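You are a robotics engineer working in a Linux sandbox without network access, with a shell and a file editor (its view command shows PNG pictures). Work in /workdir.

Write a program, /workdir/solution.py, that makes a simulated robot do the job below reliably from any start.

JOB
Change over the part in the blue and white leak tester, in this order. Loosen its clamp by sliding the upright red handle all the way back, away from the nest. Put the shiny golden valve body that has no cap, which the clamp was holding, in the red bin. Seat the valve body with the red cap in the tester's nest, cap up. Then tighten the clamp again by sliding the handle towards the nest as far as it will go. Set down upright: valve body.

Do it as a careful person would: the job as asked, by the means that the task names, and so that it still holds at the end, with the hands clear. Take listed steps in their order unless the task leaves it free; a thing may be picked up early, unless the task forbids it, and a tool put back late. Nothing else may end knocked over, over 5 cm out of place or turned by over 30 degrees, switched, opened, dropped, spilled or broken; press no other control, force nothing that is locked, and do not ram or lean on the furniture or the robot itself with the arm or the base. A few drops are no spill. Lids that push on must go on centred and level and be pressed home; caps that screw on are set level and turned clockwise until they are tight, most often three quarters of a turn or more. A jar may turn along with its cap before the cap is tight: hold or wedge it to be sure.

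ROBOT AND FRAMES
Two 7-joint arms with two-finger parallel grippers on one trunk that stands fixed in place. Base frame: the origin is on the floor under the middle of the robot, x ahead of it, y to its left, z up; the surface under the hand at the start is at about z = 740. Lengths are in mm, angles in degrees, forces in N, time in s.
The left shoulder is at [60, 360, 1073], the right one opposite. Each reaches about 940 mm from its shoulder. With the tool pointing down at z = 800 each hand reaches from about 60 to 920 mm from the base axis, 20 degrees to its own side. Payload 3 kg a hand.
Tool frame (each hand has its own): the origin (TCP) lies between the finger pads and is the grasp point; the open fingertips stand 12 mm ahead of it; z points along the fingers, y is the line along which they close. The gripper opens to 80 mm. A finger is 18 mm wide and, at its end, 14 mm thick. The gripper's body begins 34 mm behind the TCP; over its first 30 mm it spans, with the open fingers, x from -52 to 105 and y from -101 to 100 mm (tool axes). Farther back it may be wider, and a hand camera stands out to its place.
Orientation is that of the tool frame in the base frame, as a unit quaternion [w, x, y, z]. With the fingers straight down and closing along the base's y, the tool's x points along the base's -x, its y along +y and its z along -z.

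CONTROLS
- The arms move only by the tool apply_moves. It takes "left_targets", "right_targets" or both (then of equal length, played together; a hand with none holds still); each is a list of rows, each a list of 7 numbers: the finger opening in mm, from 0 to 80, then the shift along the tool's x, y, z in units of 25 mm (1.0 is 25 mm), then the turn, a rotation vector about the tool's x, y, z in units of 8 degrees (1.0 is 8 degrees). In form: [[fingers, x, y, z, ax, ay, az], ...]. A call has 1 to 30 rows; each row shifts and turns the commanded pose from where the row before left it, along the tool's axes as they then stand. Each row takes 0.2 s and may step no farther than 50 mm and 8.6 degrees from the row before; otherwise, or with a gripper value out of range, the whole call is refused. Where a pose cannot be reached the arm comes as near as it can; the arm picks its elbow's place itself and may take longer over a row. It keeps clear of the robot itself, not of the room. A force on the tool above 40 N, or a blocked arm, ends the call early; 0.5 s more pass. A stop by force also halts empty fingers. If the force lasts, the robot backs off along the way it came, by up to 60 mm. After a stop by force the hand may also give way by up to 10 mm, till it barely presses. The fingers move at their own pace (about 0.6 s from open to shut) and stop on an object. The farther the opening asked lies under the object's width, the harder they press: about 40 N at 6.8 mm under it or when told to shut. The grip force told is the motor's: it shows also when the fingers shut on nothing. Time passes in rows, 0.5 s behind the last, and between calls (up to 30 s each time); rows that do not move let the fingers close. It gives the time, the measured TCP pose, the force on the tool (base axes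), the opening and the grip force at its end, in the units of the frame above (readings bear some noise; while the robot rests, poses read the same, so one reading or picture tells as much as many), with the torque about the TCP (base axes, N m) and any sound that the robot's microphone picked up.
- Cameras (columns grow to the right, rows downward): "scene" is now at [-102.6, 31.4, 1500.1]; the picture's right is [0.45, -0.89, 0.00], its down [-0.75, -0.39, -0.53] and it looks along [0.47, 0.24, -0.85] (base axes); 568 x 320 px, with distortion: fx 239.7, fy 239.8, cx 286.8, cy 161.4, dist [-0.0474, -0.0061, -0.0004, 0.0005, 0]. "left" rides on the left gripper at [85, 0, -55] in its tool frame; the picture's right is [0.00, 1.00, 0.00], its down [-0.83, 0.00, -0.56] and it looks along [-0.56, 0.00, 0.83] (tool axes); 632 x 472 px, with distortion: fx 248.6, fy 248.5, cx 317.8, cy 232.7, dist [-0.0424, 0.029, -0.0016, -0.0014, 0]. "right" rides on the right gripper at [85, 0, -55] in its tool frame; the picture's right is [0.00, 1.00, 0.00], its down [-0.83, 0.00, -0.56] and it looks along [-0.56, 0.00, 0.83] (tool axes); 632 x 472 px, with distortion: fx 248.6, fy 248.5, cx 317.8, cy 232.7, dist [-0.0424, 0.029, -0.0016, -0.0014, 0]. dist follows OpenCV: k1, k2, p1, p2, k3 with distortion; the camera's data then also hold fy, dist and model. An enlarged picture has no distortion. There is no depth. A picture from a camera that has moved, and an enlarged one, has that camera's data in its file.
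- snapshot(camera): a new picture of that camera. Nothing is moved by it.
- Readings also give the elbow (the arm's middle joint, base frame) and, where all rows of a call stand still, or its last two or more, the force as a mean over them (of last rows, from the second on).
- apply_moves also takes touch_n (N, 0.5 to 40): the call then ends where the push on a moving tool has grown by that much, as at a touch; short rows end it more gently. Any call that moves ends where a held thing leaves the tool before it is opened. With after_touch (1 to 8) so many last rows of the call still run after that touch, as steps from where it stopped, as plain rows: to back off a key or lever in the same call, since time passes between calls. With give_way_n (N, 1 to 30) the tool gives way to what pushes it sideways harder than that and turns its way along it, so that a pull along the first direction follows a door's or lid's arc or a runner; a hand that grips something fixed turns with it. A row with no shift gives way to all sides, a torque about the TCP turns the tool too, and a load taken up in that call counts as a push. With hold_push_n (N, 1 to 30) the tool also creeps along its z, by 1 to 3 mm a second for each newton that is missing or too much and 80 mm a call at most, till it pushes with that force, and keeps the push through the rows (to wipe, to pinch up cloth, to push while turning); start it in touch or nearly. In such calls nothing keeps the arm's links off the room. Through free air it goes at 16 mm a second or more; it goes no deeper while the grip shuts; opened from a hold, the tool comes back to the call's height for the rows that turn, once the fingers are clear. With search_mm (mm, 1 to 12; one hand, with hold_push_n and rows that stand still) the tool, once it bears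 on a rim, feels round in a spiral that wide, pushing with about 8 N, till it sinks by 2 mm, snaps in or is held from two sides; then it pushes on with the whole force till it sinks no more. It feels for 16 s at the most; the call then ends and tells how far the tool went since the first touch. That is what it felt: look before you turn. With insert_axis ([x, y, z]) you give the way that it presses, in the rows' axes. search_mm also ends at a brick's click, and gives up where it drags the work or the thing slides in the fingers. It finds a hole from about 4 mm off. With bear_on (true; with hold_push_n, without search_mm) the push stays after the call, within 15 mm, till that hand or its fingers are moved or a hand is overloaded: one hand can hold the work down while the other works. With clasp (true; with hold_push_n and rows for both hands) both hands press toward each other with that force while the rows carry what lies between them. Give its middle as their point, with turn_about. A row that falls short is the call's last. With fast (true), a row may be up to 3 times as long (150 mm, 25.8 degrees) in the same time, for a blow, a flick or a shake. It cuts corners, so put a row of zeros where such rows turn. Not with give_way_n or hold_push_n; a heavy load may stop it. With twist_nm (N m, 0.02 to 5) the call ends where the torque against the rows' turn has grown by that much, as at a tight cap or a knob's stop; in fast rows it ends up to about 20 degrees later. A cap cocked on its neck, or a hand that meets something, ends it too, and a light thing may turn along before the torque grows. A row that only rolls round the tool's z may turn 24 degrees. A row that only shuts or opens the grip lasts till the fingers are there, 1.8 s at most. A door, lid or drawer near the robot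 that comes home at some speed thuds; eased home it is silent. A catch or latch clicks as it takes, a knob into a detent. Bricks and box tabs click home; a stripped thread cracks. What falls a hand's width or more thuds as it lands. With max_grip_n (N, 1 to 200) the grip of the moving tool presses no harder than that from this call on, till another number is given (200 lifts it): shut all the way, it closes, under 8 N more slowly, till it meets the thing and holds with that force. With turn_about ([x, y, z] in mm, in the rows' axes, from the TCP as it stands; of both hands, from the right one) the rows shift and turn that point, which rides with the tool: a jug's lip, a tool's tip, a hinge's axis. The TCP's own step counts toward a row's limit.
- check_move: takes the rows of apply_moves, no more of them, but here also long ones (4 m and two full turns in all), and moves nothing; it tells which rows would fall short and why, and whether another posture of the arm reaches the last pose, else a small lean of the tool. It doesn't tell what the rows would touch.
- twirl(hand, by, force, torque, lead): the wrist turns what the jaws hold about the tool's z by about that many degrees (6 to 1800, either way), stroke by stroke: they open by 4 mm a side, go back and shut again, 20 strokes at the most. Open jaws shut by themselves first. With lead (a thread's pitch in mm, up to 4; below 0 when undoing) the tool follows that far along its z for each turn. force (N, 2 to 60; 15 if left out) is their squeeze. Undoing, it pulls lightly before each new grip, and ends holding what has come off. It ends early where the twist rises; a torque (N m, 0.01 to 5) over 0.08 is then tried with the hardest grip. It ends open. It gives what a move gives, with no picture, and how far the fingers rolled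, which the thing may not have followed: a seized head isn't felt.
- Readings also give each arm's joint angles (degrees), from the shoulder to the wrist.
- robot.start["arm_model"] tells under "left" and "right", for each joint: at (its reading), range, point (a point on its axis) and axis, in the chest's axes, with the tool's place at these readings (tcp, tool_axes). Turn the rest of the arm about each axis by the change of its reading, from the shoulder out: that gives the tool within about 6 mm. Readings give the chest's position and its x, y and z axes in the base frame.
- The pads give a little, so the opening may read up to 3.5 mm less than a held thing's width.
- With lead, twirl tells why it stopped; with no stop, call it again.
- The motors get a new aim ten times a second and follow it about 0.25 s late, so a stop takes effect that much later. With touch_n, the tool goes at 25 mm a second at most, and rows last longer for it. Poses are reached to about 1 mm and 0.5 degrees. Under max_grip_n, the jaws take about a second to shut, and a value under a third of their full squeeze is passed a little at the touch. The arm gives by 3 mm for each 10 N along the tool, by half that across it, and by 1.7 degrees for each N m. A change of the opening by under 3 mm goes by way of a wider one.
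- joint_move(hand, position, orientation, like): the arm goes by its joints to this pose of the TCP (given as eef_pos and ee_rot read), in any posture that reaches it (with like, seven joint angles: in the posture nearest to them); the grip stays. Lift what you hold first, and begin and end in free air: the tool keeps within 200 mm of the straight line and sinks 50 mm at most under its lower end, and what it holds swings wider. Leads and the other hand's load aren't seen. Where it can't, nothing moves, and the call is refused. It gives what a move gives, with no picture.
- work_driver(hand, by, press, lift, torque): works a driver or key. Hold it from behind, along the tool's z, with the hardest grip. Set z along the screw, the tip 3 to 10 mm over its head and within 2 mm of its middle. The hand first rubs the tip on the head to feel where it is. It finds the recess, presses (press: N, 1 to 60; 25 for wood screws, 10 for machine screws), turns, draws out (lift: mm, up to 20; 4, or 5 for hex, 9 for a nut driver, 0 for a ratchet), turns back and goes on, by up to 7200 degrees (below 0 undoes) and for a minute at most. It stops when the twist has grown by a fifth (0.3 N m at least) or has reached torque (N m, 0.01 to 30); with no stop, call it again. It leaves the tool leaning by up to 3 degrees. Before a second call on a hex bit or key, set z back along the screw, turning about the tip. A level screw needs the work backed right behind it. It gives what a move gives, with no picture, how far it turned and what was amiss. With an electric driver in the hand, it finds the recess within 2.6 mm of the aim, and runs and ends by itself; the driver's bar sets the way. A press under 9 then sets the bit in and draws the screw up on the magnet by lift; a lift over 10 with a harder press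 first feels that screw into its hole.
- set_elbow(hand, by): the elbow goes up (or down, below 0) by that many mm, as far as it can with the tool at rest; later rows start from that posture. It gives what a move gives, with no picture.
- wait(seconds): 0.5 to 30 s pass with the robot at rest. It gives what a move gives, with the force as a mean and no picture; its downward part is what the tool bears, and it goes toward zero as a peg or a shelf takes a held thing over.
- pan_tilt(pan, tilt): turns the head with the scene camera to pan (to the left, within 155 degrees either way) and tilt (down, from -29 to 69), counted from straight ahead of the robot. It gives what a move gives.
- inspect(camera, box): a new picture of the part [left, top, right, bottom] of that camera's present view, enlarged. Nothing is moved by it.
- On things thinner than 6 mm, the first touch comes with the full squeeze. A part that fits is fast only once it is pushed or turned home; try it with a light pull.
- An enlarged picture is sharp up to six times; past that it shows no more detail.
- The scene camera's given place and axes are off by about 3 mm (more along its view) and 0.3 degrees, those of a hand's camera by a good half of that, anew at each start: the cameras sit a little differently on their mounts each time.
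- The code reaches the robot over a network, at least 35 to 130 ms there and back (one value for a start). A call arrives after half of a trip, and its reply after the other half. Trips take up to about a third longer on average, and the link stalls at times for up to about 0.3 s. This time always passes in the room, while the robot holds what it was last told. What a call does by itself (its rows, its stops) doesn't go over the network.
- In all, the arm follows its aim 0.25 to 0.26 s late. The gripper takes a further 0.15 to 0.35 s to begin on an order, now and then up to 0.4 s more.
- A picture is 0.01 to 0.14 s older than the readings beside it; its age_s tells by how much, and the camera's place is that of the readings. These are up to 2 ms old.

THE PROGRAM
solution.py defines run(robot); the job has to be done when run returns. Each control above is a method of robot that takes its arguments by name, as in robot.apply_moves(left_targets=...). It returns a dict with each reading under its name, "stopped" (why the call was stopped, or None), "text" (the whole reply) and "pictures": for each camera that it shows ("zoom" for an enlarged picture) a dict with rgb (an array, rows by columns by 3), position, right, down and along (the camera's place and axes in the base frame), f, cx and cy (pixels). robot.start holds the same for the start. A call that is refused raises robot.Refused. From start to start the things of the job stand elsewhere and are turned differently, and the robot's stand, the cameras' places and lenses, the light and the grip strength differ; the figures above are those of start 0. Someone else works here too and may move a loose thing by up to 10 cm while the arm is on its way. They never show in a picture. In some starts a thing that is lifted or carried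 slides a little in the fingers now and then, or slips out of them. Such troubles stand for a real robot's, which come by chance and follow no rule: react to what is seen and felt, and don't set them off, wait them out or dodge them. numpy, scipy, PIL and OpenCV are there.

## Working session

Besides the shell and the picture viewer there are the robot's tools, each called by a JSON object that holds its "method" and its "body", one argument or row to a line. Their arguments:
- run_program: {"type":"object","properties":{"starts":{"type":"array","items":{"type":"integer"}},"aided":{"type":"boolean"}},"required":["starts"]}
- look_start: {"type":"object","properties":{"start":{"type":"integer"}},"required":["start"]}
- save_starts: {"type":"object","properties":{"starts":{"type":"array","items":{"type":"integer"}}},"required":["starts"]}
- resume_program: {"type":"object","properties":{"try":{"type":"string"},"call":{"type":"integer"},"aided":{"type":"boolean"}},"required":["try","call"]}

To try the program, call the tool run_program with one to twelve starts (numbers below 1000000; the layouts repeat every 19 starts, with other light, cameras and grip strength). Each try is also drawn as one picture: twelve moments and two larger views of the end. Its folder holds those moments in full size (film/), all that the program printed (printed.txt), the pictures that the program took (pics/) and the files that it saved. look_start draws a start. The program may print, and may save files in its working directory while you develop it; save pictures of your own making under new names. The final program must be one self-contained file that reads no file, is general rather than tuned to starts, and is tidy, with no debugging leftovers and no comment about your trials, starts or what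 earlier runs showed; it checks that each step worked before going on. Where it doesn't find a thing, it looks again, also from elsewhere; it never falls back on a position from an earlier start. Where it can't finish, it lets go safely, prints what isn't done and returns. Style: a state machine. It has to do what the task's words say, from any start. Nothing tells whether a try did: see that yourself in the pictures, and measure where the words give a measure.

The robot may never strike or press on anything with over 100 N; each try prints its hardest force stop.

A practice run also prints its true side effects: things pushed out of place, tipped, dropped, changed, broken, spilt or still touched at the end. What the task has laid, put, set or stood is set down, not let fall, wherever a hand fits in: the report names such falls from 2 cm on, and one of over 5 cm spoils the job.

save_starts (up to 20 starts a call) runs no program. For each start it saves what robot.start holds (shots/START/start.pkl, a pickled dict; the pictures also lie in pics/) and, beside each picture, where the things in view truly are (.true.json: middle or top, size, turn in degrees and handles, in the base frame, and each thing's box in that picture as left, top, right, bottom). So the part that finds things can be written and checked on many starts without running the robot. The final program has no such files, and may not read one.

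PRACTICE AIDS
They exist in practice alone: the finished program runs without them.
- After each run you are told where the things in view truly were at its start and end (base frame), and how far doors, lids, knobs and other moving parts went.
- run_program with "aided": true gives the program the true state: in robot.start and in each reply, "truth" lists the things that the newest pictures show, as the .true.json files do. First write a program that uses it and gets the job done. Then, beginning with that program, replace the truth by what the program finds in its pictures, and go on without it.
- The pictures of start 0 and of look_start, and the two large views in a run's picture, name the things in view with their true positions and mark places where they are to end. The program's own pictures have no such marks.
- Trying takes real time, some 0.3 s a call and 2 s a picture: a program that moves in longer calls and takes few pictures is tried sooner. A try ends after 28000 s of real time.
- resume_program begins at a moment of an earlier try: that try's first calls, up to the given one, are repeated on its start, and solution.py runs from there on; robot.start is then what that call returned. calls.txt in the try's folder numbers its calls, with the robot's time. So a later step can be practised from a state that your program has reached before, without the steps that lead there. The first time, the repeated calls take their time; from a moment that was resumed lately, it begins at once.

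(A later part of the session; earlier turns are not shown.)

```bash
cd /workdir && for d in runs/051_*; do echo == $d; grep "BAL\|INJ\|EXAMINED\|PRINT" $d/log.txt | grep -v "Not done" | sed 's/\.00//g' | cut -c1-150 | tail -n +2; done
```

```text
== runs/051_start60
  49.4 PRINT INJECTED ROLL -7.0
  59.5 BALANCE valve ([607.4 -75.9 765.3] yaw -179.9 tilt 0.0)
  64.3     BAL look 12 stem -1.7 -5.3 roll 1.1 ([608.8 -82.4 765.5] yaw 179.6 tilt 1.6) true [[608, -82, 771], -180, 0]
  67.8     BAL look 13 stem -0.9 2.0 roll 2.8 ([608.6 -82.6 765.7] yaw 179.6 tilt 3.5) true [[608, -82, 771], -180, 0]
  77.1     EXAMINED ([608.6 -82.9 764. ] yaw -179.9 tilt 1.8) true [[608, -82, 771], -180, 0]
== runs/051_start61
  55.1 PRINT INJECTED ROLL 8.9
  67.3 BALANCE valve ([ 363.  -240.9  765.5] yaw -59.7 tilt 0.2)
  72.8     BAL look 13 stem 2.0 -7.1 roll -0.8 ([ 356.9 -242.8  765.5] yaw -58.8 tilt 2.5) true [[357, -242, 771], -59, 1]
  76.5     BAL look 14 stem 1.8 0.2 roll 0.0 ([ 356.3 -242.9  765.3] yaw -59.0 tilt 2.4) true [[356, -242, 771], -59, 0]
  87.3     EXAMINED ([ 356.1 -243.4  764.8] yaw -59.2 tilt 1.2) true [[356, -242, 771], -59, 0]
== runs/051_start68
  53.8 PRINT INJECTED ROLL 6.4
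  69.5 BALANCE valve ([ 636.5 -142.6  764.6] yaw -119.7 tilt 0.3)
  74.4     BAL look 13 stem 1.9 6.2 roll -1.2 ([ 629.7 -141.4  765.3] yaw -116.9 tilt 1.6) true [[629, -142, 771], -117, 1]
  78.6     BAL look 14 stem 0.7 6.2 roll 10.5 ([ 629.7 -141.8  765.5] yaw -117.4 tilt 10.5) true [[629, -142, 771], -117, 0]
  83.7     BAL look 15 stem -0.1 0.5 roll -1.1 ([ 632.3 -142.6  765.8] yaw -117.6 tilt 1.1) true [[632, -144, 772], -117, 7]
  94.7     EXAMINED ([ 665.3 -164.1  765. ] yaw -111.4 tilt 115.1) true [[670, -166, 763], -112, 113]
 100.0 PRINT The old valve body lies in the red bin, where the hand cannot stand it upright.
== runs/051_start69
  54.7 PRINT INJECTED ROLL -10.0
  66.1 BALANCE valve ([ 315.5 -216.5  765.4] yaw -120.0 tilt 0.2)
  71.4     BAL look 13 stem 0.4 -6.8 roll -0.9 ([ 322.1 -221.3  766. ] yaw -132.7 tilt 0.9) true [[322, -221, 771], -132, 0]
  75.4     BAL look 14 stem -1.2 -0.6 roll -1.0 ([ 321.9 -220.9  766. ] yaw -132.1 tilt 1.9) true [[322, -221, 771], -132, 0]
  85.4     EXAMINED ([ 322.2 -221.5  765.6] yaw -132.6 tilt 1.4) true [[322, -221, 771], -132, 0]
== runs/051_start70
  52.5 PRINT INJECTED ROLL -9.2
  64.1 BALANCE valve ([ 299.  -119.4  765. ] yaw -149.6 tilt 0.3)
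  69.1     BAL look 13 stem 0.4 -5.8 roll -1.2 ([ 302.4 -125.5  765.6] yaw -158.3 tilt 1.2) true [[302, -125, 771], -158, 0]
  73.0     BAL look 14 stem 0.2 -1.4 roll -0.5 ([ 302.2 -125.5  765.8] yaw -157.8 tilt 0.6) true [[302, -125, 771], -158, 0]
  82.7     EXAMINED ([ 302.6 -125.9  764.3] yaw -157.8 tilt 1.4) true [[302, -125, 771], -158, 0]
```

```bash
cd /workdir && ls && cat build.sh && ls src v && wc -l src/* && cat inj.py
```

```text
aided1.py
build.sh
data.py
dbg.py
exp.py
exp_b.py
exp_basin.py
exp_dyn.py
exp_g.py
exp_guard.py
exp_tilt.py
exp_yaw.py
geo.py
inj.py
lib2.py
lib3.py
lib_motion.py
mont.py
pics
probe.py
res.py
runs
shots
solution.py
src
start0
summ.py
t1.py
t10.py
t11.py
t12.py
t13.py
t14.py
t2.py
t20.py
t21.py
t22.py
t23.py
t24.py
t25.py
t26.py
t27.py
t28.py
t29.py
t3.py
t30.py
t31.py
t32.py
t33.py
t34.py
t35.py
t4.py
t5.py
t6.py
t7.py
t8.py
t9.py
v
#!/bin/bash
# build.sh [dev files...]
cd /workdir
cat src/a_vision.py src/b_find.py src/c_motion.py src/d_job.py "$@" > solution.py
python -c "import ast;ast.parse(open('solution.py').read())" && wc -l solution.py
src:
a_vision.py
b_find.py
c_motion.py
d_job.py
w_tilt.py
x_resume.py
y_drop.py
z_dev.py

v:
a.png
b.png
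bare.pkl
cand1.py
cand2.py
p52.png
src_before_hole
src_cand2
terr.png
terr_019_start33.png
terr_019_start34.png
terr_019_start38.png
  336 src/a_vision.py
  143 src/b_find.py
  238 src/c_motion.py
  472 src/d_job.py
   15 src/w_tilt.py
   15 src/x_resume.py
   24 src/y_drop.py
   85 src/z_dev.py
 1328 total
ROLLS=(2,10);SHORT=True
```

```bash
cd /workdir && cat src/a_vision.py src/b_find.py
```

```text
"""Changes over the valve body in the leak tester.

The hand camera finds things by fitting the outlines of simple models to colour edges. A state
machine does the job step by step and looks at the result of each step before it goes on.
"""
from collections import Counter, namedtuple
from enum import Enum, auto

import cv2
import numpy as np
from scipy.spatial.transform import Rotation

BENCH = 740.0
UP = np.array([0.0, 0.0, 1.0])
DOWN = np.diag([-1.0, 1.0, -1.0])  # fingers down, closing along y, camera nearest the robot


# ---------------------------------------------------------------- geometry

def rot(axis, degrees):
    return Rotation.from_euler(axis, degrees, degrees=True).as_matrix()


def angle(a, b):
    return np.degrees(np.arccos(np.clip(a @ b / np.linalg.norm(a) / np.linalg.norm(b), -1, 1)))


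def heading(v):
    return np.degrees(np.arctan2(v[1], v[0]))


def ramp(x, low, high):
    return np.clip((x - low) / (high - low), 0, 1)


class Pose:
    """A place p and axes R (columns) in the base frame."""

    def __init__(self, p, R):
        self.p, self.R = np.array(p, float), R

    def __call__(self, points):
        return np.asarray(points, float) @ self.R.T + self.p

    def __mul__(self, other):
        return Pose(self(other.p), self.R @ other.R)

    def inverse(self):
        return Pose(-self.R.T @ self.p, self.R.T)

    def shifted(self, by):
        return Pose(self.p + by, self.R)

    def at_height(self, z):
        return Pose([self.p[0], self.p[1], z], self.R)

    def at_least(self, z):
        return self.at_height(max(z, self.p[2]))

    def backed_off(self, by):
        return self.shifted(-by * self.R[:, 2])

    def levelled(self):
        return Pose(self.p, rot("z", heading(self.R[:, 0])))

    def distance(self, other):
        return np.linalg.norm(self.p - other.p)

    def near(self, other, millimetres, degrees):
        turn = np.degrees(Rotation.from_matrix(self.R.T @ other.R).magnitude())
        return self.distance(other) < millimetres and turn < degrees

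    @property
    def tilt(self):
        return angle(self.R[:, 2], UP)


# ---------------------------------------------------------------- shapes
# A shape is a list of convex parts. A part without a colour only hides others.

Part = namedtuple("Part", "points colour")


def lathe(axis, centre, profile, sides=28):
    """Points of a round body; the profile lists (position along the axis, radius)."""
    turn = np.linspace(0, 2 * np.pi, sides, endpoint=False)
    rings = [np.c_[np.full(sides, along), r * np.cos(turn), r * np.sin(turn)] for along, r in profile]
    order = {"x": [0, 1, 2], "y": [1, 0, 2], "z": [1, 2, 0]}[axis]
    return np.vstack(rings)[:, order] + centre


def points_of(shape):
    return np.vstack([part.points for part in shape])


def box(xs, ys, zs):
    return np.array([[x, y, z] for x in xs for y in ys for z in zs], float)


# Valve frame: origin in the middle of the bore, x from the hexagon to the flange, z up the stem.
VALVE_RADIUS, VALVE_LENGTH, STEM_X = 20.8, 54.0, 6.0
VALVE_BODY = [
    Part(np.vstack([lathe("x", 0, [(-25.5, 21.5), (-14.5, 21.5)], 6), lathe("x", 0, [(-27, 17.3)])]), "gold"),
    Part(lathe("x", 0, [(-14, 17.3), (-11, 19.3), (-7, 20.3), (-3, 20.8), (26, 20.8), (27, 20)]), "gold"),
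]
BARE_VALVE = VALVE_BODY + [Part(lathe("z", [STEM_X, 0, 0], [(18, 9), (32.7, 9), (33.5, 8.2)]), "gold")]
CAPPED_VALVE = VALVE_BODY + [Part(lathe("z", [STEM_X, 0, 0], [(24, 12.5), (36.5, 11.5), (37, 11)]), "red")]

# Bin frame: origin in the middle of its foot.
BIN_HEIGHT, BIN_FLOOR = 60.0, 4.0


def rounded_square(half, z, radius=5.0):
    turn = np.radians(np.arange(0, 360, 22.5) + 11.25)
    rim = np.c_[np.cos(turn), np.sin(turn)]
    return np.c_[np.sign(rim) * (half - radius) + radius * rim, np.full(len(rim), z)]


BIN = [Part(np.vstack([rounded_square(62.5, BIN_HEIGHT), rounded_square(56, 0)]), "red")]

# Tester frame: origin in the middle of the nest's floor, x towards the cabinet, y the way the clamp shuts.
NEST_HEIGHT = 28.0
HANDLE_BACK, HANDLE_Z = -158.0, 78.0
SEATED = Pose([0, 0, VALVE_RADIUS], rot("z", -90))


def tester_shape(slide):
    return [
        Part(lathe("z", [0, HANDLE_BACK + slide, 0], [(55.5, 10.6), (93, 10.6), (96, 8)]), "red"),
        Part(lathe("y", [0, 0, 22.5], [(30.3, 18.8), (35.2, 18.8)]), "red"),
        Part(lathe("y", [0, slide, 22.5], [(-61.5, 18.8), (-57.3, 18.8)]), "red"),
        Part(lathe("y", [0, slide, 22.5], [(-69, 18.8), (-62.5, 18.8)]), None),
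        Part(box([75], [-145, 55], [0.5, 115.5]), "white"),
        *(Part(SEATED(part.points), None) for part in CAPPED_VALVE),
    ]


def pad_shape(opening):
    """The fingers' dark pads in the tool frame."""
    y = opening / 2 + np.array([0, 9.5])
    return [Part(box([-9.5, 8], side * y, [-4.8, 10.5]), "dark") for side in (-1, 1)]


def finger_shape(opening):
    """The pads and their levers in the tool frame, a little oversize."""
    parts = []
    for side in (-1, 1):
        y = side * (opening / 2 + np.array([-0.5, 15, 8, 20, 42]))
        parts.append(box([-10, 10], y[[0, 1]], [-10, 13]))
        parts.append(np.vstack([box([-11, 11], y[[2, 1]], [0]), box([-13, 13], y[[3, 4]], [-28, -40])]))
    return parts


# ---------------------------------------------------------------- pictures

REACHES = (10, 7, 5, 4, 3, 3)  # how far a fit looks for edges in each of its rounds, in pixels

Patch = namedtuple("Patch", "spot ray yellowness corners")


def camera_pose(picture):
    return Pose(picture["position"], np.array([picture["right"], picture["down"], picture["along"]], float).T)


class View:
    """A hand camera's picture, undistorted, with colour maps and a mask of what is in free view."""

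    def __init__(self, picture, tool):
        camera = camera_pose(picture)
        self.origin, self.axes, self.tool = camera.p, camera.R.T, tool
        self.focal = np.array([picture["f"], picture.get("fy", picture["f"])], float)
        self.centre = np.array([picture["cx"], picture["cy"]], float)
        lens = np.array([[self.focal[0], 0, self.centre[0]], [0, self.focal[1], self.centre[1]], [0, 0, 1]])
        dist = np.array(picture.get("dist", np.zeros(5)), float)
        raw = np.asarray(picture["rgb"]).astype(np.float32)
        self.rgb = cv2.undistort(raw, lens, dist)
        free = (cv2.undistort(np.ones(raw.shape[:2], np.float32), lens, dist) > 0.99).astype(np.uint8)
        housing_row = int(self.project(tool([[19, 0, -32]]))[0, 1])
        free[housing_row:] = 0
        self.free = free.astype(np.float32)

        # The gripper's white housing along the picture's lower edge gives the colour cast.
        rows, columns = free.shape
        housing = raw[rows - 16:, columns // 4:-columns // 4].reshape(-1, 3)
        unclipped = housing[housing.max(1) < 250]
        white = np.median(unclipped if len(unclipped) > 200 else housing, 0) + 1
        r, g, b = np.moveaxis(np.log(cv2.GaussianBlur(self.rgb, (0, 0), 0.6) * (white[1] / white) + 10), 2, 0)
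        self.yellowness = g - b
        self.maps = {
            "gold": ramp(g - b, 0.18, 0.42) * ramp(r - g, -0.25, -0.05),
            "red": ramp(r - g, 0.4, 0.7) * (1 - ramp(g - b, 0.25, 0.5)),
            "green": ramp(g - r, 0.3, 0.5) * ramp(g - b, 0.05, 0.15),
            "dark": 1 - ramp(g - np.log(white[1] + 10), -0.95, -0.65),
            "white": (1 - ramp(np.maximum(abs(b - r), abs(g - r)), 0.25, 0.5)) * ramp(g - np.median(g), -0.5, -0.2),
        }

    def hide(self, points):
        cv2.fillConvexPoly(self.free, cv2.convexHull(self.project(points).round().astype(np.int32)), 0)

    def depth(self, points):
        return (points - self.origin) @ self.axes[2]

    def project(self, points):
        local = (np.asarray(points, float) - self.origin) @ self.axes.T
        return local[..., :2] / np.maximum(local[..., 2:], 1.0) * self.focal + self.centre

    def ray(self, pixel):
        ray = np.append((np.asarray(pixel) - self.centre) / self.focal, 1.0) @ self.axes
        return ray / np.linalg.norm(ray)

    def at_height(self, pixel, z):
        ray = self.ray(pixel)
        return self.origin + ray * (z - self.origin[2]) / min(ray[2], -0.05)

    @staticmethod
    def sample(image, pixels):
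        grid = np.asarray(pixels, np.float32).reshape(len(pixels), -1, 2)
        values = cv2.remap(image, grid[..., 0], grid[..., 1], cv2.INTER_LINEAR)
        return values.reshape(np.shape(pixels)[:-1] + image.shape[2:])

    def patches(self, colour, z, smallest, largest):
        """Patches of a colour whose area, if they lie at height z, is within these limits (mm2)."""
        mask = (self.maps[colour] * self.free > 0.5).astype(np.uint8)
        mask = cv2.morphologyEx(mask, cv2.MORPH_CLOSE, np.ones((3, 3), np.uint8))
        count, labels, stats, centres = cv2.connectedComponentsWithStats(mask)
        found = []
        for k in range(1, count):
            ray, spot = self.ray(centres[k]), self.at_height(centres[k], z)
            area = stats[k, 4] * (self.depth(spot) / self.focal[0]) ** 2 * (ray @ self.axes[2])
            if stats[k, 4] >= 25 and smallest <= area <= largest:
                hull = cv2.convexHull(cv2.findNonZero((labels == k).astype(np.uint8)))[:, 0]
                corners = np.array([self.at_height(pixel, z) for pixel in hull])
                found.append(Patch(spot, ray, np.median(self.yellowness[labels == k]), corners))
        return found


def outline(view, parts, spacing=3.0):
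    """Points on the visible outline of posed parts: (part, corner a, corner b, share of b, outward normal)."""
    hulls = []
    for part in parts:
        pixels = view.project(part.points)
        corners = cv2.convexHull(pixels.astype(np.float32), returnPoints=False)[:, 0]
        edges = pixels[np.roll(corners, -1)] - pixels[corners]
        lengths = np.linalg.norm(edges, axis=1) + 1e-9
        normals = np.c_[edges[:, 1], -edges[:, 0]] / lengths[:, None]
        hulls.append((pixels, corners, lengths, normals, view.depth(part.points).mean()))
    found = []
    for i, (pixels, corners, lengths, normals, depth) in enumerate(hulls):
        if parts[i].colour is None or view.depth(parts[i].points).min() < 20:
            continue
        ends = np.cumsum(lengths)
        steps = np.linspace(0, ends[-1], int(np.clip(ends[-1] / spacing, 8, 150)), endpoint=False)
        edge = np.searchsorted(ends, steps, side="right")
        share = 1 - (ends[edge] - steps) / lengths[edge]
        a, b = corners[edge], np.roll(corners, -1)[edge]
        spots = pixels[a] + share[:, None] * (pixels[b] - pixels[a])
        keep = view.sample(view.free, spots) > 0.99
        for j, (others, other_corners, _, other_normals, other_depth) in enumerate(hulls):
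            if j != i and (parts[j].colour in (parts[i].colour, None) or other_depth < depth):
                outside = spots @ other_normals.T - np.sum(others[other_corners] * other_normals, 1)
                keep &= outside.max(1) > 1.0
        if keep.any():
            found.append((i, a[keep], b[keep], share[keep, None], normals[edge[keep]]))
    return found


def find_edges(view, colour, spots, normals, reach):
    """How far along each normal the colour ends, in pixels, and whether such an edge is there at all."""
    half = 5
    steps = np.arange(-2 * reach - half, 2 * reach + half + 1) / 2
    lines = spots[:, None] + steps[:, None] * normals[:, None]
    sums = np.cumsum(np.pad(view.sample(view.maps[colour], lines), ((0, 0), (1, 0))), 1)
    at = np.arange(half, len(steps) - half)
    drop = (sums[:, at] - sums[:, at - half] - sums[:, at + half + 1] + sums[:, at + 1]) / half
    best = np.argmax(drop * (1 - 0.3 * abs(steps[at]) / reach), 1)
    rows = np.arange(len(spots))
    window = (rows[:, None], at[best, None] + np.arange(-half, half + 1))
    good = (drop[rows, best] > 0.35) & (view.sample(view.free, lines)[window].min(1) > 0.99)
    # The edge lies where the picture is half way from the inner to the outer colour.
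    rgb = view.sample(view.rgb, lines)[window]
    contrast = rgb[:, 0] - rgb[:, -1]
    inner = np.einsum("nkc,nc->nk", rgb - rgb[:, -1:], contrast) / (np.sum(contrast ** 2, 1)[:, None] + 1)
    return steps[at[best]] + (np.clip(inner, 0, 1).sum(1) - half - 0.5) / 2, good


def fit(views, posed, leeway, reaches=REACHES):
    """Finds the numbers x for which the outline of posed(x) lies on the pictures' colour edges.

    leeway says how far from 0 each number may well be. Also returns the share of the outline that matches.
    """
    leeway = np.array(leeway, float)
    x, match = np.zeros(len(leeway)), 0.0
    for reach in reaches:
        variants = [posed(x)] + [posed(x + 0.1 * unit) for unit in np.eye(len(x))]
        slopes, gaps, total = [], [], 0
        for view in views:
            for i, a, b, share, normals in outline(view, variants[0]):
                ends = view.project(np.array([variant[i].points for variant in variants]))
                spots = ends[:, a] * (1 - share) + ends[:, b] * share
                gap, good = find_edges(view, variants[0][i].colour, spots[0], normals, reach)
                slopes.append(np.einsum("knc,nc->nk", spots[1:] - spots[0], normals)[good] / 0.1)
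                gaps.append(gap[good])
                total += len(gap)
        if sum(map(len, gaps)) < 12:
            return x, 0.0
        slopes, gaps = np.vstack(slopes), np.concatenate(gaps)
        step = np.zeros(len(x))
        for _ in range(5):
            weight = 0.25 / (1 + ((gaps - slopes @ step) / (0.25 * reach)) ** 2)
            step = np.linalg.solve(slopes.T @ (slopes * weight[:, None]) + np.diag(leeway ** -2),
                                   slopes.T @ (weight * gaps) - x / leeway ** 2)
        x = x + step
        match = np.sum(abs(gaps - slopes @ step) < 1.5) / total
    return x, match


def place(shape, pose):
    return [Part(pose(part.points), part.colour) for part in shape]


def fit_pose(views, shape, guess, leeway, reaches=REACHES):
    """Refines a rigid thing's pose; leeway is for the shifts (mm) and turns (degrees) along the base's axes."""
    def pose(x):
        return Pose(guess.p + x[:3], Rotation.from_rotvec(x[3:], degrees=True).as_matrix() @ guess.R)

    x, match = fit(views, lambda x: place(shape, pose(x)), leeway, reaches)
    return pose(x), match


def fit_tester(view, guess, slide):
    """Refines the tester's pose and the clamp's travel from the handle, the seals and the front panel."""
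    def pose(x):
        return Pose(guess.p + x[:3], rot("z", x[3]) @ guess.R)

    x, match = fit([view], lambda x: place(tester_shape(slide + x[4]), pose(x)), [20, 20, 4, 10, 20])
    return pose(x), slide + x[4], match


# ---------------------------------------------------------------- finding things

SHINY = 0.48  # polished brass is yellower than this, cast blanks are not
RESTING_ROLLS = (0, 37, 60, 112)  # turns about the bore at which a valve lies still


def find_tester(view):
    """The tester's pose and clamp travel, from a red handle at the right distance from a golden body."""
    nest_z = BENCH + NEST_HEIGHT
    fits = []
    for handle in view.patches("red", nest_z + HANDLE_Z, 350, 1800):
        for body in view.patches("gold", nest_z + VALVE_RADIUS, 1000, 3500):
            towards = (body.spot - handle.spot)[:2]
            slide = -HANDLE_BACK - np.linalg.norm(towards)
            if -15 < slide < 50:
                guess = Pose([*body.spot[:2], nest_z], rot("z", heading(towards) - 90))
                fits.append(fit_tester(view, guess, slide))
    pose, slide, match = max(fits, key=lambda found: found[2], default=(None, None, 0))
    return (pose, slide) if match > 0.6 else None


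def find_bin(view):
    fits = []
    for patch in view.patches("red", BENCH + 0.7 * BIN_HEIGHT, 4000, 30000):
        for yaw in (0, 22, 45, 68):
            guess = Pose([*patch.spot[:2], BENCH], rot("z", yaw))
            pose, _ = fit_pose([view], BIN, guess, [40, 40, 1, 0.1, 0.1, 30], (40, 30, 22, 16))
            pose, match = fit_pose([view], BIN, pose.at_height(BENCH), [20, 20, 0.1, 0.1, 0.1, 20])
            fits.append((pose, match * min(1.0, in_sight(view, place(BIN, pose)) / 0.65)))
    pose, match = max(fits, key=lambda found: found[1], default=(None, 0))
    return pose if match > 0.7 else None


def find_clutter(view):
    """Outlines, each at its likely height, of the coloured things that stand about: trays, bins and parts."""
    heights = {"green": BENCH + 18, "gold": BENCH + BIN_HEIGHT}
    return [patch.corners for colour, z in heights.items() for patch in view.patches(colour, z, 700, 80000)]


def in_sight(view, parts):
    """The share of the parts' outline that is neither hidden by the hand nor outside the picture."""
    corners = cv2.convexHull(view.project(points_of(parts)).astype(np.float32))[:, 0]
    closed = np.vstack([corners, corners[:1]])
    run = np.r_[0, np.cumsum(np.linalg.norm(np.diff(closed, axis=0), axis=1))]
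    steps = np.linspace(0, run[-1], 100)
    spots = np.c_[np.interp(steps, run, closed[:, 0]), np.interp(steps, run, closed[:, 1])]
    return view.sample(view.free, spots).mean()


def resemblance(view, shape, poses, size=64):
    """For poses of a valve at about one place: how well each one's colours cover those in the picture."""
    scale = size / 96 * view.depth(poses[0].p) / view.focal[0]
    corner = view.project(poses[0].p) - size / 2 / scale
    grid = corner + np.dstack(np.meshgrid(np.arange(size), np.arange(size))) / scale
    free = view.sample(view.free, grid)
    gold, red = (view.sample(view.maps[colour], grid) * free for colour in ("gold", "red"))
    scores = []
    for pose in poses:
        canvas = np.zeros((size, size), np.uint8)
        for part in sorted(place(shape, pose), key=lambda part: -view.depth(part.points).mean()):
            hull = cv2.convexHull(((view.project(part.points) - corner) * scale * 8).round().astype(np.int32))
            cv2.fillConvexPoly(canvas, hull, 1 if part.colour == "gold" else 2, shift=3)
        common = gold[canvas == 1].sum() + red[canvas == 2].sum()
        scores.append(common / (free[canvas > 0].sum() + gold[canvas != 1].sum() + 1))
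    return np.array(scores)


def best_fit(views, shape, poses, leeway):
    """Refines the likeliest of these poses of a valve; returns the best result and a score for it."""
    ranked = np.argsort(-sum(resemblance(view, shape, poses) for view in views))
    fits = [fit_pose(views, shape, poses[k], leeway) for k in ranked[:6]]
    scores = [(match + np.mean([resemblance(view, shape, [pose]) for view in views])) / 2 for pose, match in fits]
    return fits[int(np.argmax(scores))][0], max(scores)


def fit_valve(views, shape, centre):
    """The best pose of a valve that lies anyhow at this place, and a score for it."""
    lying = [rot("x", roll) for roll in {side * roll for roll in RESTING_ROLLS for side in (1, -1)}]
    poses = [Pose(centre, rot("z", yaw) @ tilt)
             for tilt in lying + [rot("y", 90), rot("y", -90)] for yaw in range(0, 360, 20)]
    return best_fit(views, shape, poses, [10, 10, 10, 15, 15, 15])


def rolled(valve, degrees):
    """The pose of a valve after it has rolled this far on a level surface."""
    way = np.cross(valve.R[:, 0], UP) * VALVE_RADIUS * np.radians(degrees)
    return Pose(valve.p + way, valve.R @ rot("x", degrees))


def roll_of(valve):
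    return np.degrees(np.arctan2(valve.R[2, 1], valve.R[2, 2]))


def fit_settled_valve(view, before):
    """The pose of the bare valve after it may have rolled, slid and swivelled a little."""
    poses = [rolled(before.levelled() * Pose([x, y, 0], rot("z", yaw)), roll)
             for x in (-5, 0, 5) for y in (-6, 0, 6) for yaw in (-24, -12, 0, 12, 24) for roll in (-18, -9, 0, 9, 18)]
    return best_fit([view], BARE_VALVE, poses, [5, 5, 1, 8, 8, 8])[0]


def shiny_patches(view, near):
    """Patches that may be a polished valve body, the nearest first."""
    patches = [patch for patch in view.patches("gold", BENCH + VALVE_RADIUS + 4, 700, 5000) if patch.yellowness > SHINY]
    return sorted(patches, key=lambda patch: np.linalg.norm((patch.spot - near)[:2]))


def cap_shows(views, pose):
    """Whether red edges run where the cap of a valve in this pose would be."""
    parts, hits = place(CAPPED_VALVE, pose), []
    for view in views:
        for i, a, b, share, normals in outline(view, parts):
            if parts[i].colour == "red":
                pixels = view.project(parts[i].points)
                gaps, good = find_edges(view, "red", pixels[a] * (1 - share) + pixels[b] * share, normals, 4)
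                hits += list(good & (abs(gaps) < 3))
    return sum(hits) >= max(6, 0.45 * len(hits))


def identify_valve(views, shape, centre):
    """The pose of what lies at this place if it is a valve of this shape and not of the other."""
    pose, score = fit_valve(views, CAPPED_VALVE, centre)
    if (score > 0.6 and cap_shows(views, pose)) != (shape is CAPPED_VALVE):
        return None
    if shape is BARE_VALVE:
        pose, score = fit_valve(views, BARE_VALVE, centre)
    return pose if score > 0.6 else None


def find_valve(first, second, shape, near):
    """The pose of the valve of this shape that two pictures from different places show."""
    for a in shiny_patches(first, near):
        for b in shiny_patches(second, near):
            along = np.linalg.lstsq(np.c_[a.ray, -b.ray], second.origin - first.origin, rcond=None)[0]
            ends = np.array([first.origin + along[0] * a.ray, second.origin + along[1] * b.ray])
            centre = ends.mean(0)
            meet = np.linalg.norm(ends[0] - ends[1]) < 12 and 0 < centre[2] - BENCH < 120
            if meet and np.linalg.norm((centre - near)[:2]) < 110:
                pose = identify_valve([first, second], shape, centre)
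                if pose is not None:
                    return pose
    return None
```

```bash
cd /workdir && cat src/c_motion.py
```

```text
# ---------------------------------------------------------------- arms

class Trouble(Exception):
    """A step did not work out."""


class Arm:
    TRAVEL_HEIGHT = BENCH + 180
    FOLDED = 300  # the least distance of the wrist from the shoulder

    def __init__(self, robot, hand):
        self.robot, self.hand = robot, hand
        self.shoulder = np.add(robot.start["arm_model"][hand]["point"][0], robot.start["chest position"])
        self.parking = Pose([400, np.sign(self.shoulder[1]) * 480, BENCH + 380], DOWN)
        self.read(robot.start)
        self.aim, self.opening = self.pose, 80.0
        self.mount = self.pose.inverse() * camera_pose(robot.start["pictures"][hand])
        self.mount_errors = []

    def read(self, reply):
        w, x, y, z = reply[self.hand + "_ee_rot"]
        self.pose = Pose(reply[self.hand + "_eef_pos"], Rotation.from_quat([x, y, z, w]).as_matrix())
        self.width = reply[self.hand + "_width"]

    def rows(self, way, step, turn):
        rows, start = [], self.aim
        for pose in way:
            spin = Rotation.from_matrix(start.R.T @ pose.R).as_rotvec(degrees=True)
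            count = int(np.ceil(max(start.distance(pose) / step, np.linalg.norm(spin) / turn, 1)))
            for k in range(count):
                axes = start.R @ Rotation.from_rotvec(spin * k / count, degrees=True).as_matrix()
                shift = axes.T @ (pose.p - start.p) / count
                rows.append([float(value) for value in (self.opening, *(shift / 25), *(spin / count / 8))])
            start = pose
        return rows

    def play(self, rows, goal, **options):
        """Runs the rows; says whether a touch ended them, and raises Trouble at any other stop."""
        for first in range(0, len(rows), 30):
            reply = self.robot.apply_moves(**{self.hand + "_targets": rows[first:first + 30]}, **options)
            self.read(reply)
            stopped = reply["stopped"]
            if stopped:
                break
        self.aim = goal if not stopped and self.pose.near(goal, 5, 3) else self.pose
        if stopped and "as much as was asked" not in stopped:
            raise Trouble(stopped)
        return bool(stopped)

    def move(self, *way, step=40.0):
        self.play(self.rows([*way, way[-1]], step, 8), way[-1])

    def arrive(self, *way, step=40.0):
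        """Moves and insists on getting there."""
        self.move(*way, step=step)
        if not self.pose.near(way[-1], 8, 5):
            raise Trouble(f"the {self.hand} hand fell short of its goal")

    def trim(self, goal, degrees=1.0):
        """Takes out what a move has left between the measured pose and the goal."""
        for millimetres in (1.0, 2.0, 2.0):
            if self.pose.near(goal, millimetres, degrees):
                break
            self.aim = self.pose
            self.move(goal, step=10)

    def feel(self, goal, force, step=4.0):
        """Goes gently towards the goal; says whether something stands in the way.

        A jolt can pass for a touch, so only a touch that comes again at the same place counts.
        """
        for attempt in range(6):
            start = self.pose
            if not self.play(self.rows([goal], step, 2), goal, touch_n=force):
                return False
            if attempt and self.pose.distance(start) < 1.0:
                break
        return True

    def creep(self, goal):
        """Feels so slowly and lightly that the touch does not disturb a valve."""
        return self.feel(goal, 2.5, 0.5)

    def grip(self, opening):
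        self.opening = opening
        self.play(self.rows([self.aim], 1, 1), self.aim)

    def raised(self, pose):
        return self.unfolded(pose.at_least(self.TRAVEL_HEIGHT))

    def way_to(self, pose):
        """Up, across above the things on the bench, and down to the pose."""
        return [self.raised(self.aim), pose.at_least(self.TRAVEL_HEIGHT), pose]

    def look(self):
        """A new picture. Where the open pads show in it tells how far the camera sits off its mount."""
        picture = self.robot.snapshot(camera=self.hand)["pictures"][self.hand]
        tool = camera_pose(picture) * self.mount.inverse()
        view = View(picture, tool)
        if self.width > 79:
            seen, match = fit_pose([view], pad_shape(80), tool, [5, 5, 5, 0.01, 0.01, 0.01], (14, 10, 7, 5, 4, 3, 3))
            if match > 0.5:
                self.mount_errors.append(tool.inverse()(seen.p))
        if self.mount_errors:
            view.origin = view.origin - tool.R @ np.median(self.mount_errors, 0)
        for points in finger_shape(self.width):
            view.hide(tool(points))
        return view

    def look_from(self, pose):
        self.opening = 80.0
        self.move(*self.way_to(self.unfolded(pose)))
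        return self.look()

    def spare_reach(self, tool):
        """Roughly how much farther the arm could both stretch and fold at this tool pose."""
        flange = (tool([0, 0, -207]) - self.shoulder) @ tool.R
        stretch = np.hypot(np.hypot(flange[0], flange[1]) - 88, flange[2])
        return min(705 - stretch, np.linalg.norm(self.outwards(tool)) - self.FOLDED)

    def outwards(self, tool):
        """The level line from the shoulder to the back of the wrist."""
        return (tool([0, 0, -260]) - self.shoulder) * [1, 1, 0]

    def unfolded(self, tool):
        """The pose, moved away from the shoulder if the arm would meet the robot's body there."""
        line = self.outwards(tool)
        return tool.shifted(line * max(self.FOLDED / np.linalg.norm(line) - 1, 0))

    def reaches(self, way):
        rows = self.rows(way, 300, 45)
        return "fall short" not in self.robot.check_move(**{self.hand + "_targets": rows[:30]})["text"]


# ---------------------------------------------------------------- grasps and room for the hand

# pose is the tool in the valve's frame; so is guard, if the fingers can go on from there to flank the stem.
Grasp = namedtuple("Grasp", "pose opening width cost guard", defaults=[None])


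def grasps(shape):
    """Ways to hold a valve: by its stem from above or the side, by both ends, across its body or one end."""
    # The bare stem is short: there the fingertips go down till they touch the body.
    stem, height = (24.3, 35.5) if shape is CAPPED_VALVE else (17.7, 33.0)
    found = []
    for flip in (0, 180):
        along, across = (rot("z", flip + turn) @ SEATED.R.T @ DOWN for turn in (0, 90))
        for lean in (0, -15, 15, -28, 28):
            middle = rot("x", lean) @ [0, 28 * np.sin(np.radians(lean)), height]
            # Pads that close askew to the bore keep the bare valve from rolling away when they open.
            for skew in (0,) if shape is CAPPED_VALVE else (0, -28, 28, -90, 90):
                pose = Pose([STEM_X, 0, 0], rot("z", skew)) * Pose(middle, rot("x", lean) @ along)
                guard = Pose([STEM_X, 0, height + 5], rot("z", 90 * np.sign(skew)) @ along) if skew else None
                risk = 40 if shape is BARE_VALVE and not skew else 0
                found.append(Grasp(pose, stem + 13, stem, risk + 1.5 * abs(lean), guard))
        for lean in (*range(-110, -60, 10), *range(70, 120, 10)):
            side_on = Pose([STEM_X, 0, 32], rot("x", lean) @ along).backed_off(5)
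            found.append(Grasp(side_on, stem + 13, stem, 200))
        for lean in range(-160, 161, 10):
            found.append(Grasp(Pose(rot("x", lean) @ (12 * UP), rot("x", lean) @ along), 72.0, VALVE_LENGTH, 50))
        for lean in (-50, 50):
            aslant = Pose([np.sign(lean) * 6, 0, 0], rot("y", lean) @ across).backed_off(7)
            found.append(Grasp(aslant, 58.0, 2 * VALVE_RADIUS, 60))
        for roll in (-150, -90, -30, 30, 90, 150):
            for lean in (0, -20, 20):
                at_hexagon = Pose([-21, 0, 0], rot("x", roll) @ rot("y", lean) @ across).backed_off(5)
                found.append(Grasp(at_hexagon, 54.0, 37.5, 150))
        for end, width, rolls in ((-1, 37.5, (-90, -30, 30)), (1, 2 * VALVE_RADIUS, (-30, 0, 30))):
            for roll in rolls:
                end_on = Pose([end * 22, 0, 0], rot("x", roll) @ rot("y", end * 90) @ across)
                found.append(Grasp(end_on, width + 16, width, 150))
    return found


def hand_points(opening):
    """Points on the underside of the gripper, its camera and its fingers, in the tool frame."""
    x, y = np.meshgrid(np.arange(-92, 109, 10), np.linspace(-101, 101, 21))
    x, y = x.ravel(), y.ravel()
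    taper = np.where(x < 0, np.interp(abs(y), [20, 101], [1, 0.35]), 1)
    points = [np.c_[x * taper, y, np.interp(x, [-92, -62, -52, 75, 105], [-100, -78, -34, -34, -55])]]
    z = np.array([-28, -21, -14, -7, 0, 12, 12])
    outside = opening / 2 + np.array([42, 35, 28, 21, 15, 14, 0])
    points += [np.c_[np.full(len(z), x), side * outside, z] for x in (-9, 0, 9) for side in (-1, 1)]
    return np.vstack(points)


class Terrain:
    """A height map of the bench and of the things on it."""

    CELL, CORNER = 4.0, np.array([0.0, -800.0])

    def __init__(self, level):
        self.level = level
        self.heights = np.full((400, 300), level, float)

    def cells(self, points):
        return np.clip(((points[..., :2] - self.CORNER) / self.CELL).round().astype(np.int32), 0, [299, 399])

    def add(self, points, hollow=False):
        """Raises the map to the points' top: under their hull, or only under its rim."""
        mask, hull = np.zeros(self.heights.shape, np.uint8), cv2.convexHull(self.cells(points))
        cv2.polylines(mask, [hull], True, 1, 2)
        if not hollow:
            cv2.fillConvexPoly(mask, hull, 1)
        self.heights[mask > 0] = np.maximum(self.heights[mask > 0], points[:, 2].max())

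    def clearance(self, points):
        cells = self.cells(points)
        return np.min(points[:, 2] - self.heights[cells[:, 1], cells[:, 0]])

    def open_spots(self):
        """The middles of the widest bare patches of bench that both hands reach."""
        room = cv2.distanceTransform((self.heights <= self.level).astype(np.uint8), cv2.DIST_L2, 5) * self.CELL
        spots = np.array([[x, y, self.level] for x in range(360, 561, 20) for y in range(-240, 241, 20)])
        cells = self.cells(spots)
        room = room[cells[:, 1], cells[:, 0]]
        chosen = []
        for k in np.argsort(np.linalg.norm(spots[:, :2] - [450, 0], axis=1) / 20 - np.minimum(room, 140)):
            if room[k] > 60 and all(np.linalg.norm(spots[k] - spot) > 70 for spot in chosen):
                chosen.append(spots[k])
        return chosen[:3]


def tester_blocks(slide):
    """Boxes round the tester's plate, nest, clamp, handle and cabinet and the machines beside it, in its frame."""
    return [
        box([-55, 75], [-165, 75], [-12]),
        box([-31, 31], [-35, 36], [10]),
        box([-29, 29], [38, 60], [44]),
        box([-22, 22], [HANDLE_BACK, -58 + slide], [41]),
        box([-11, 11], HANDLE_BACK + slide + np.array([-11, 11]), [96]),
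        box([75, 160], [-155, 65], [122]),
        box([100, 125], [-120, 30], [165]),
        box([10, 300], [-800, -230], [500]),
        box([10, 300], [200, 800], [100]),
    ]
```

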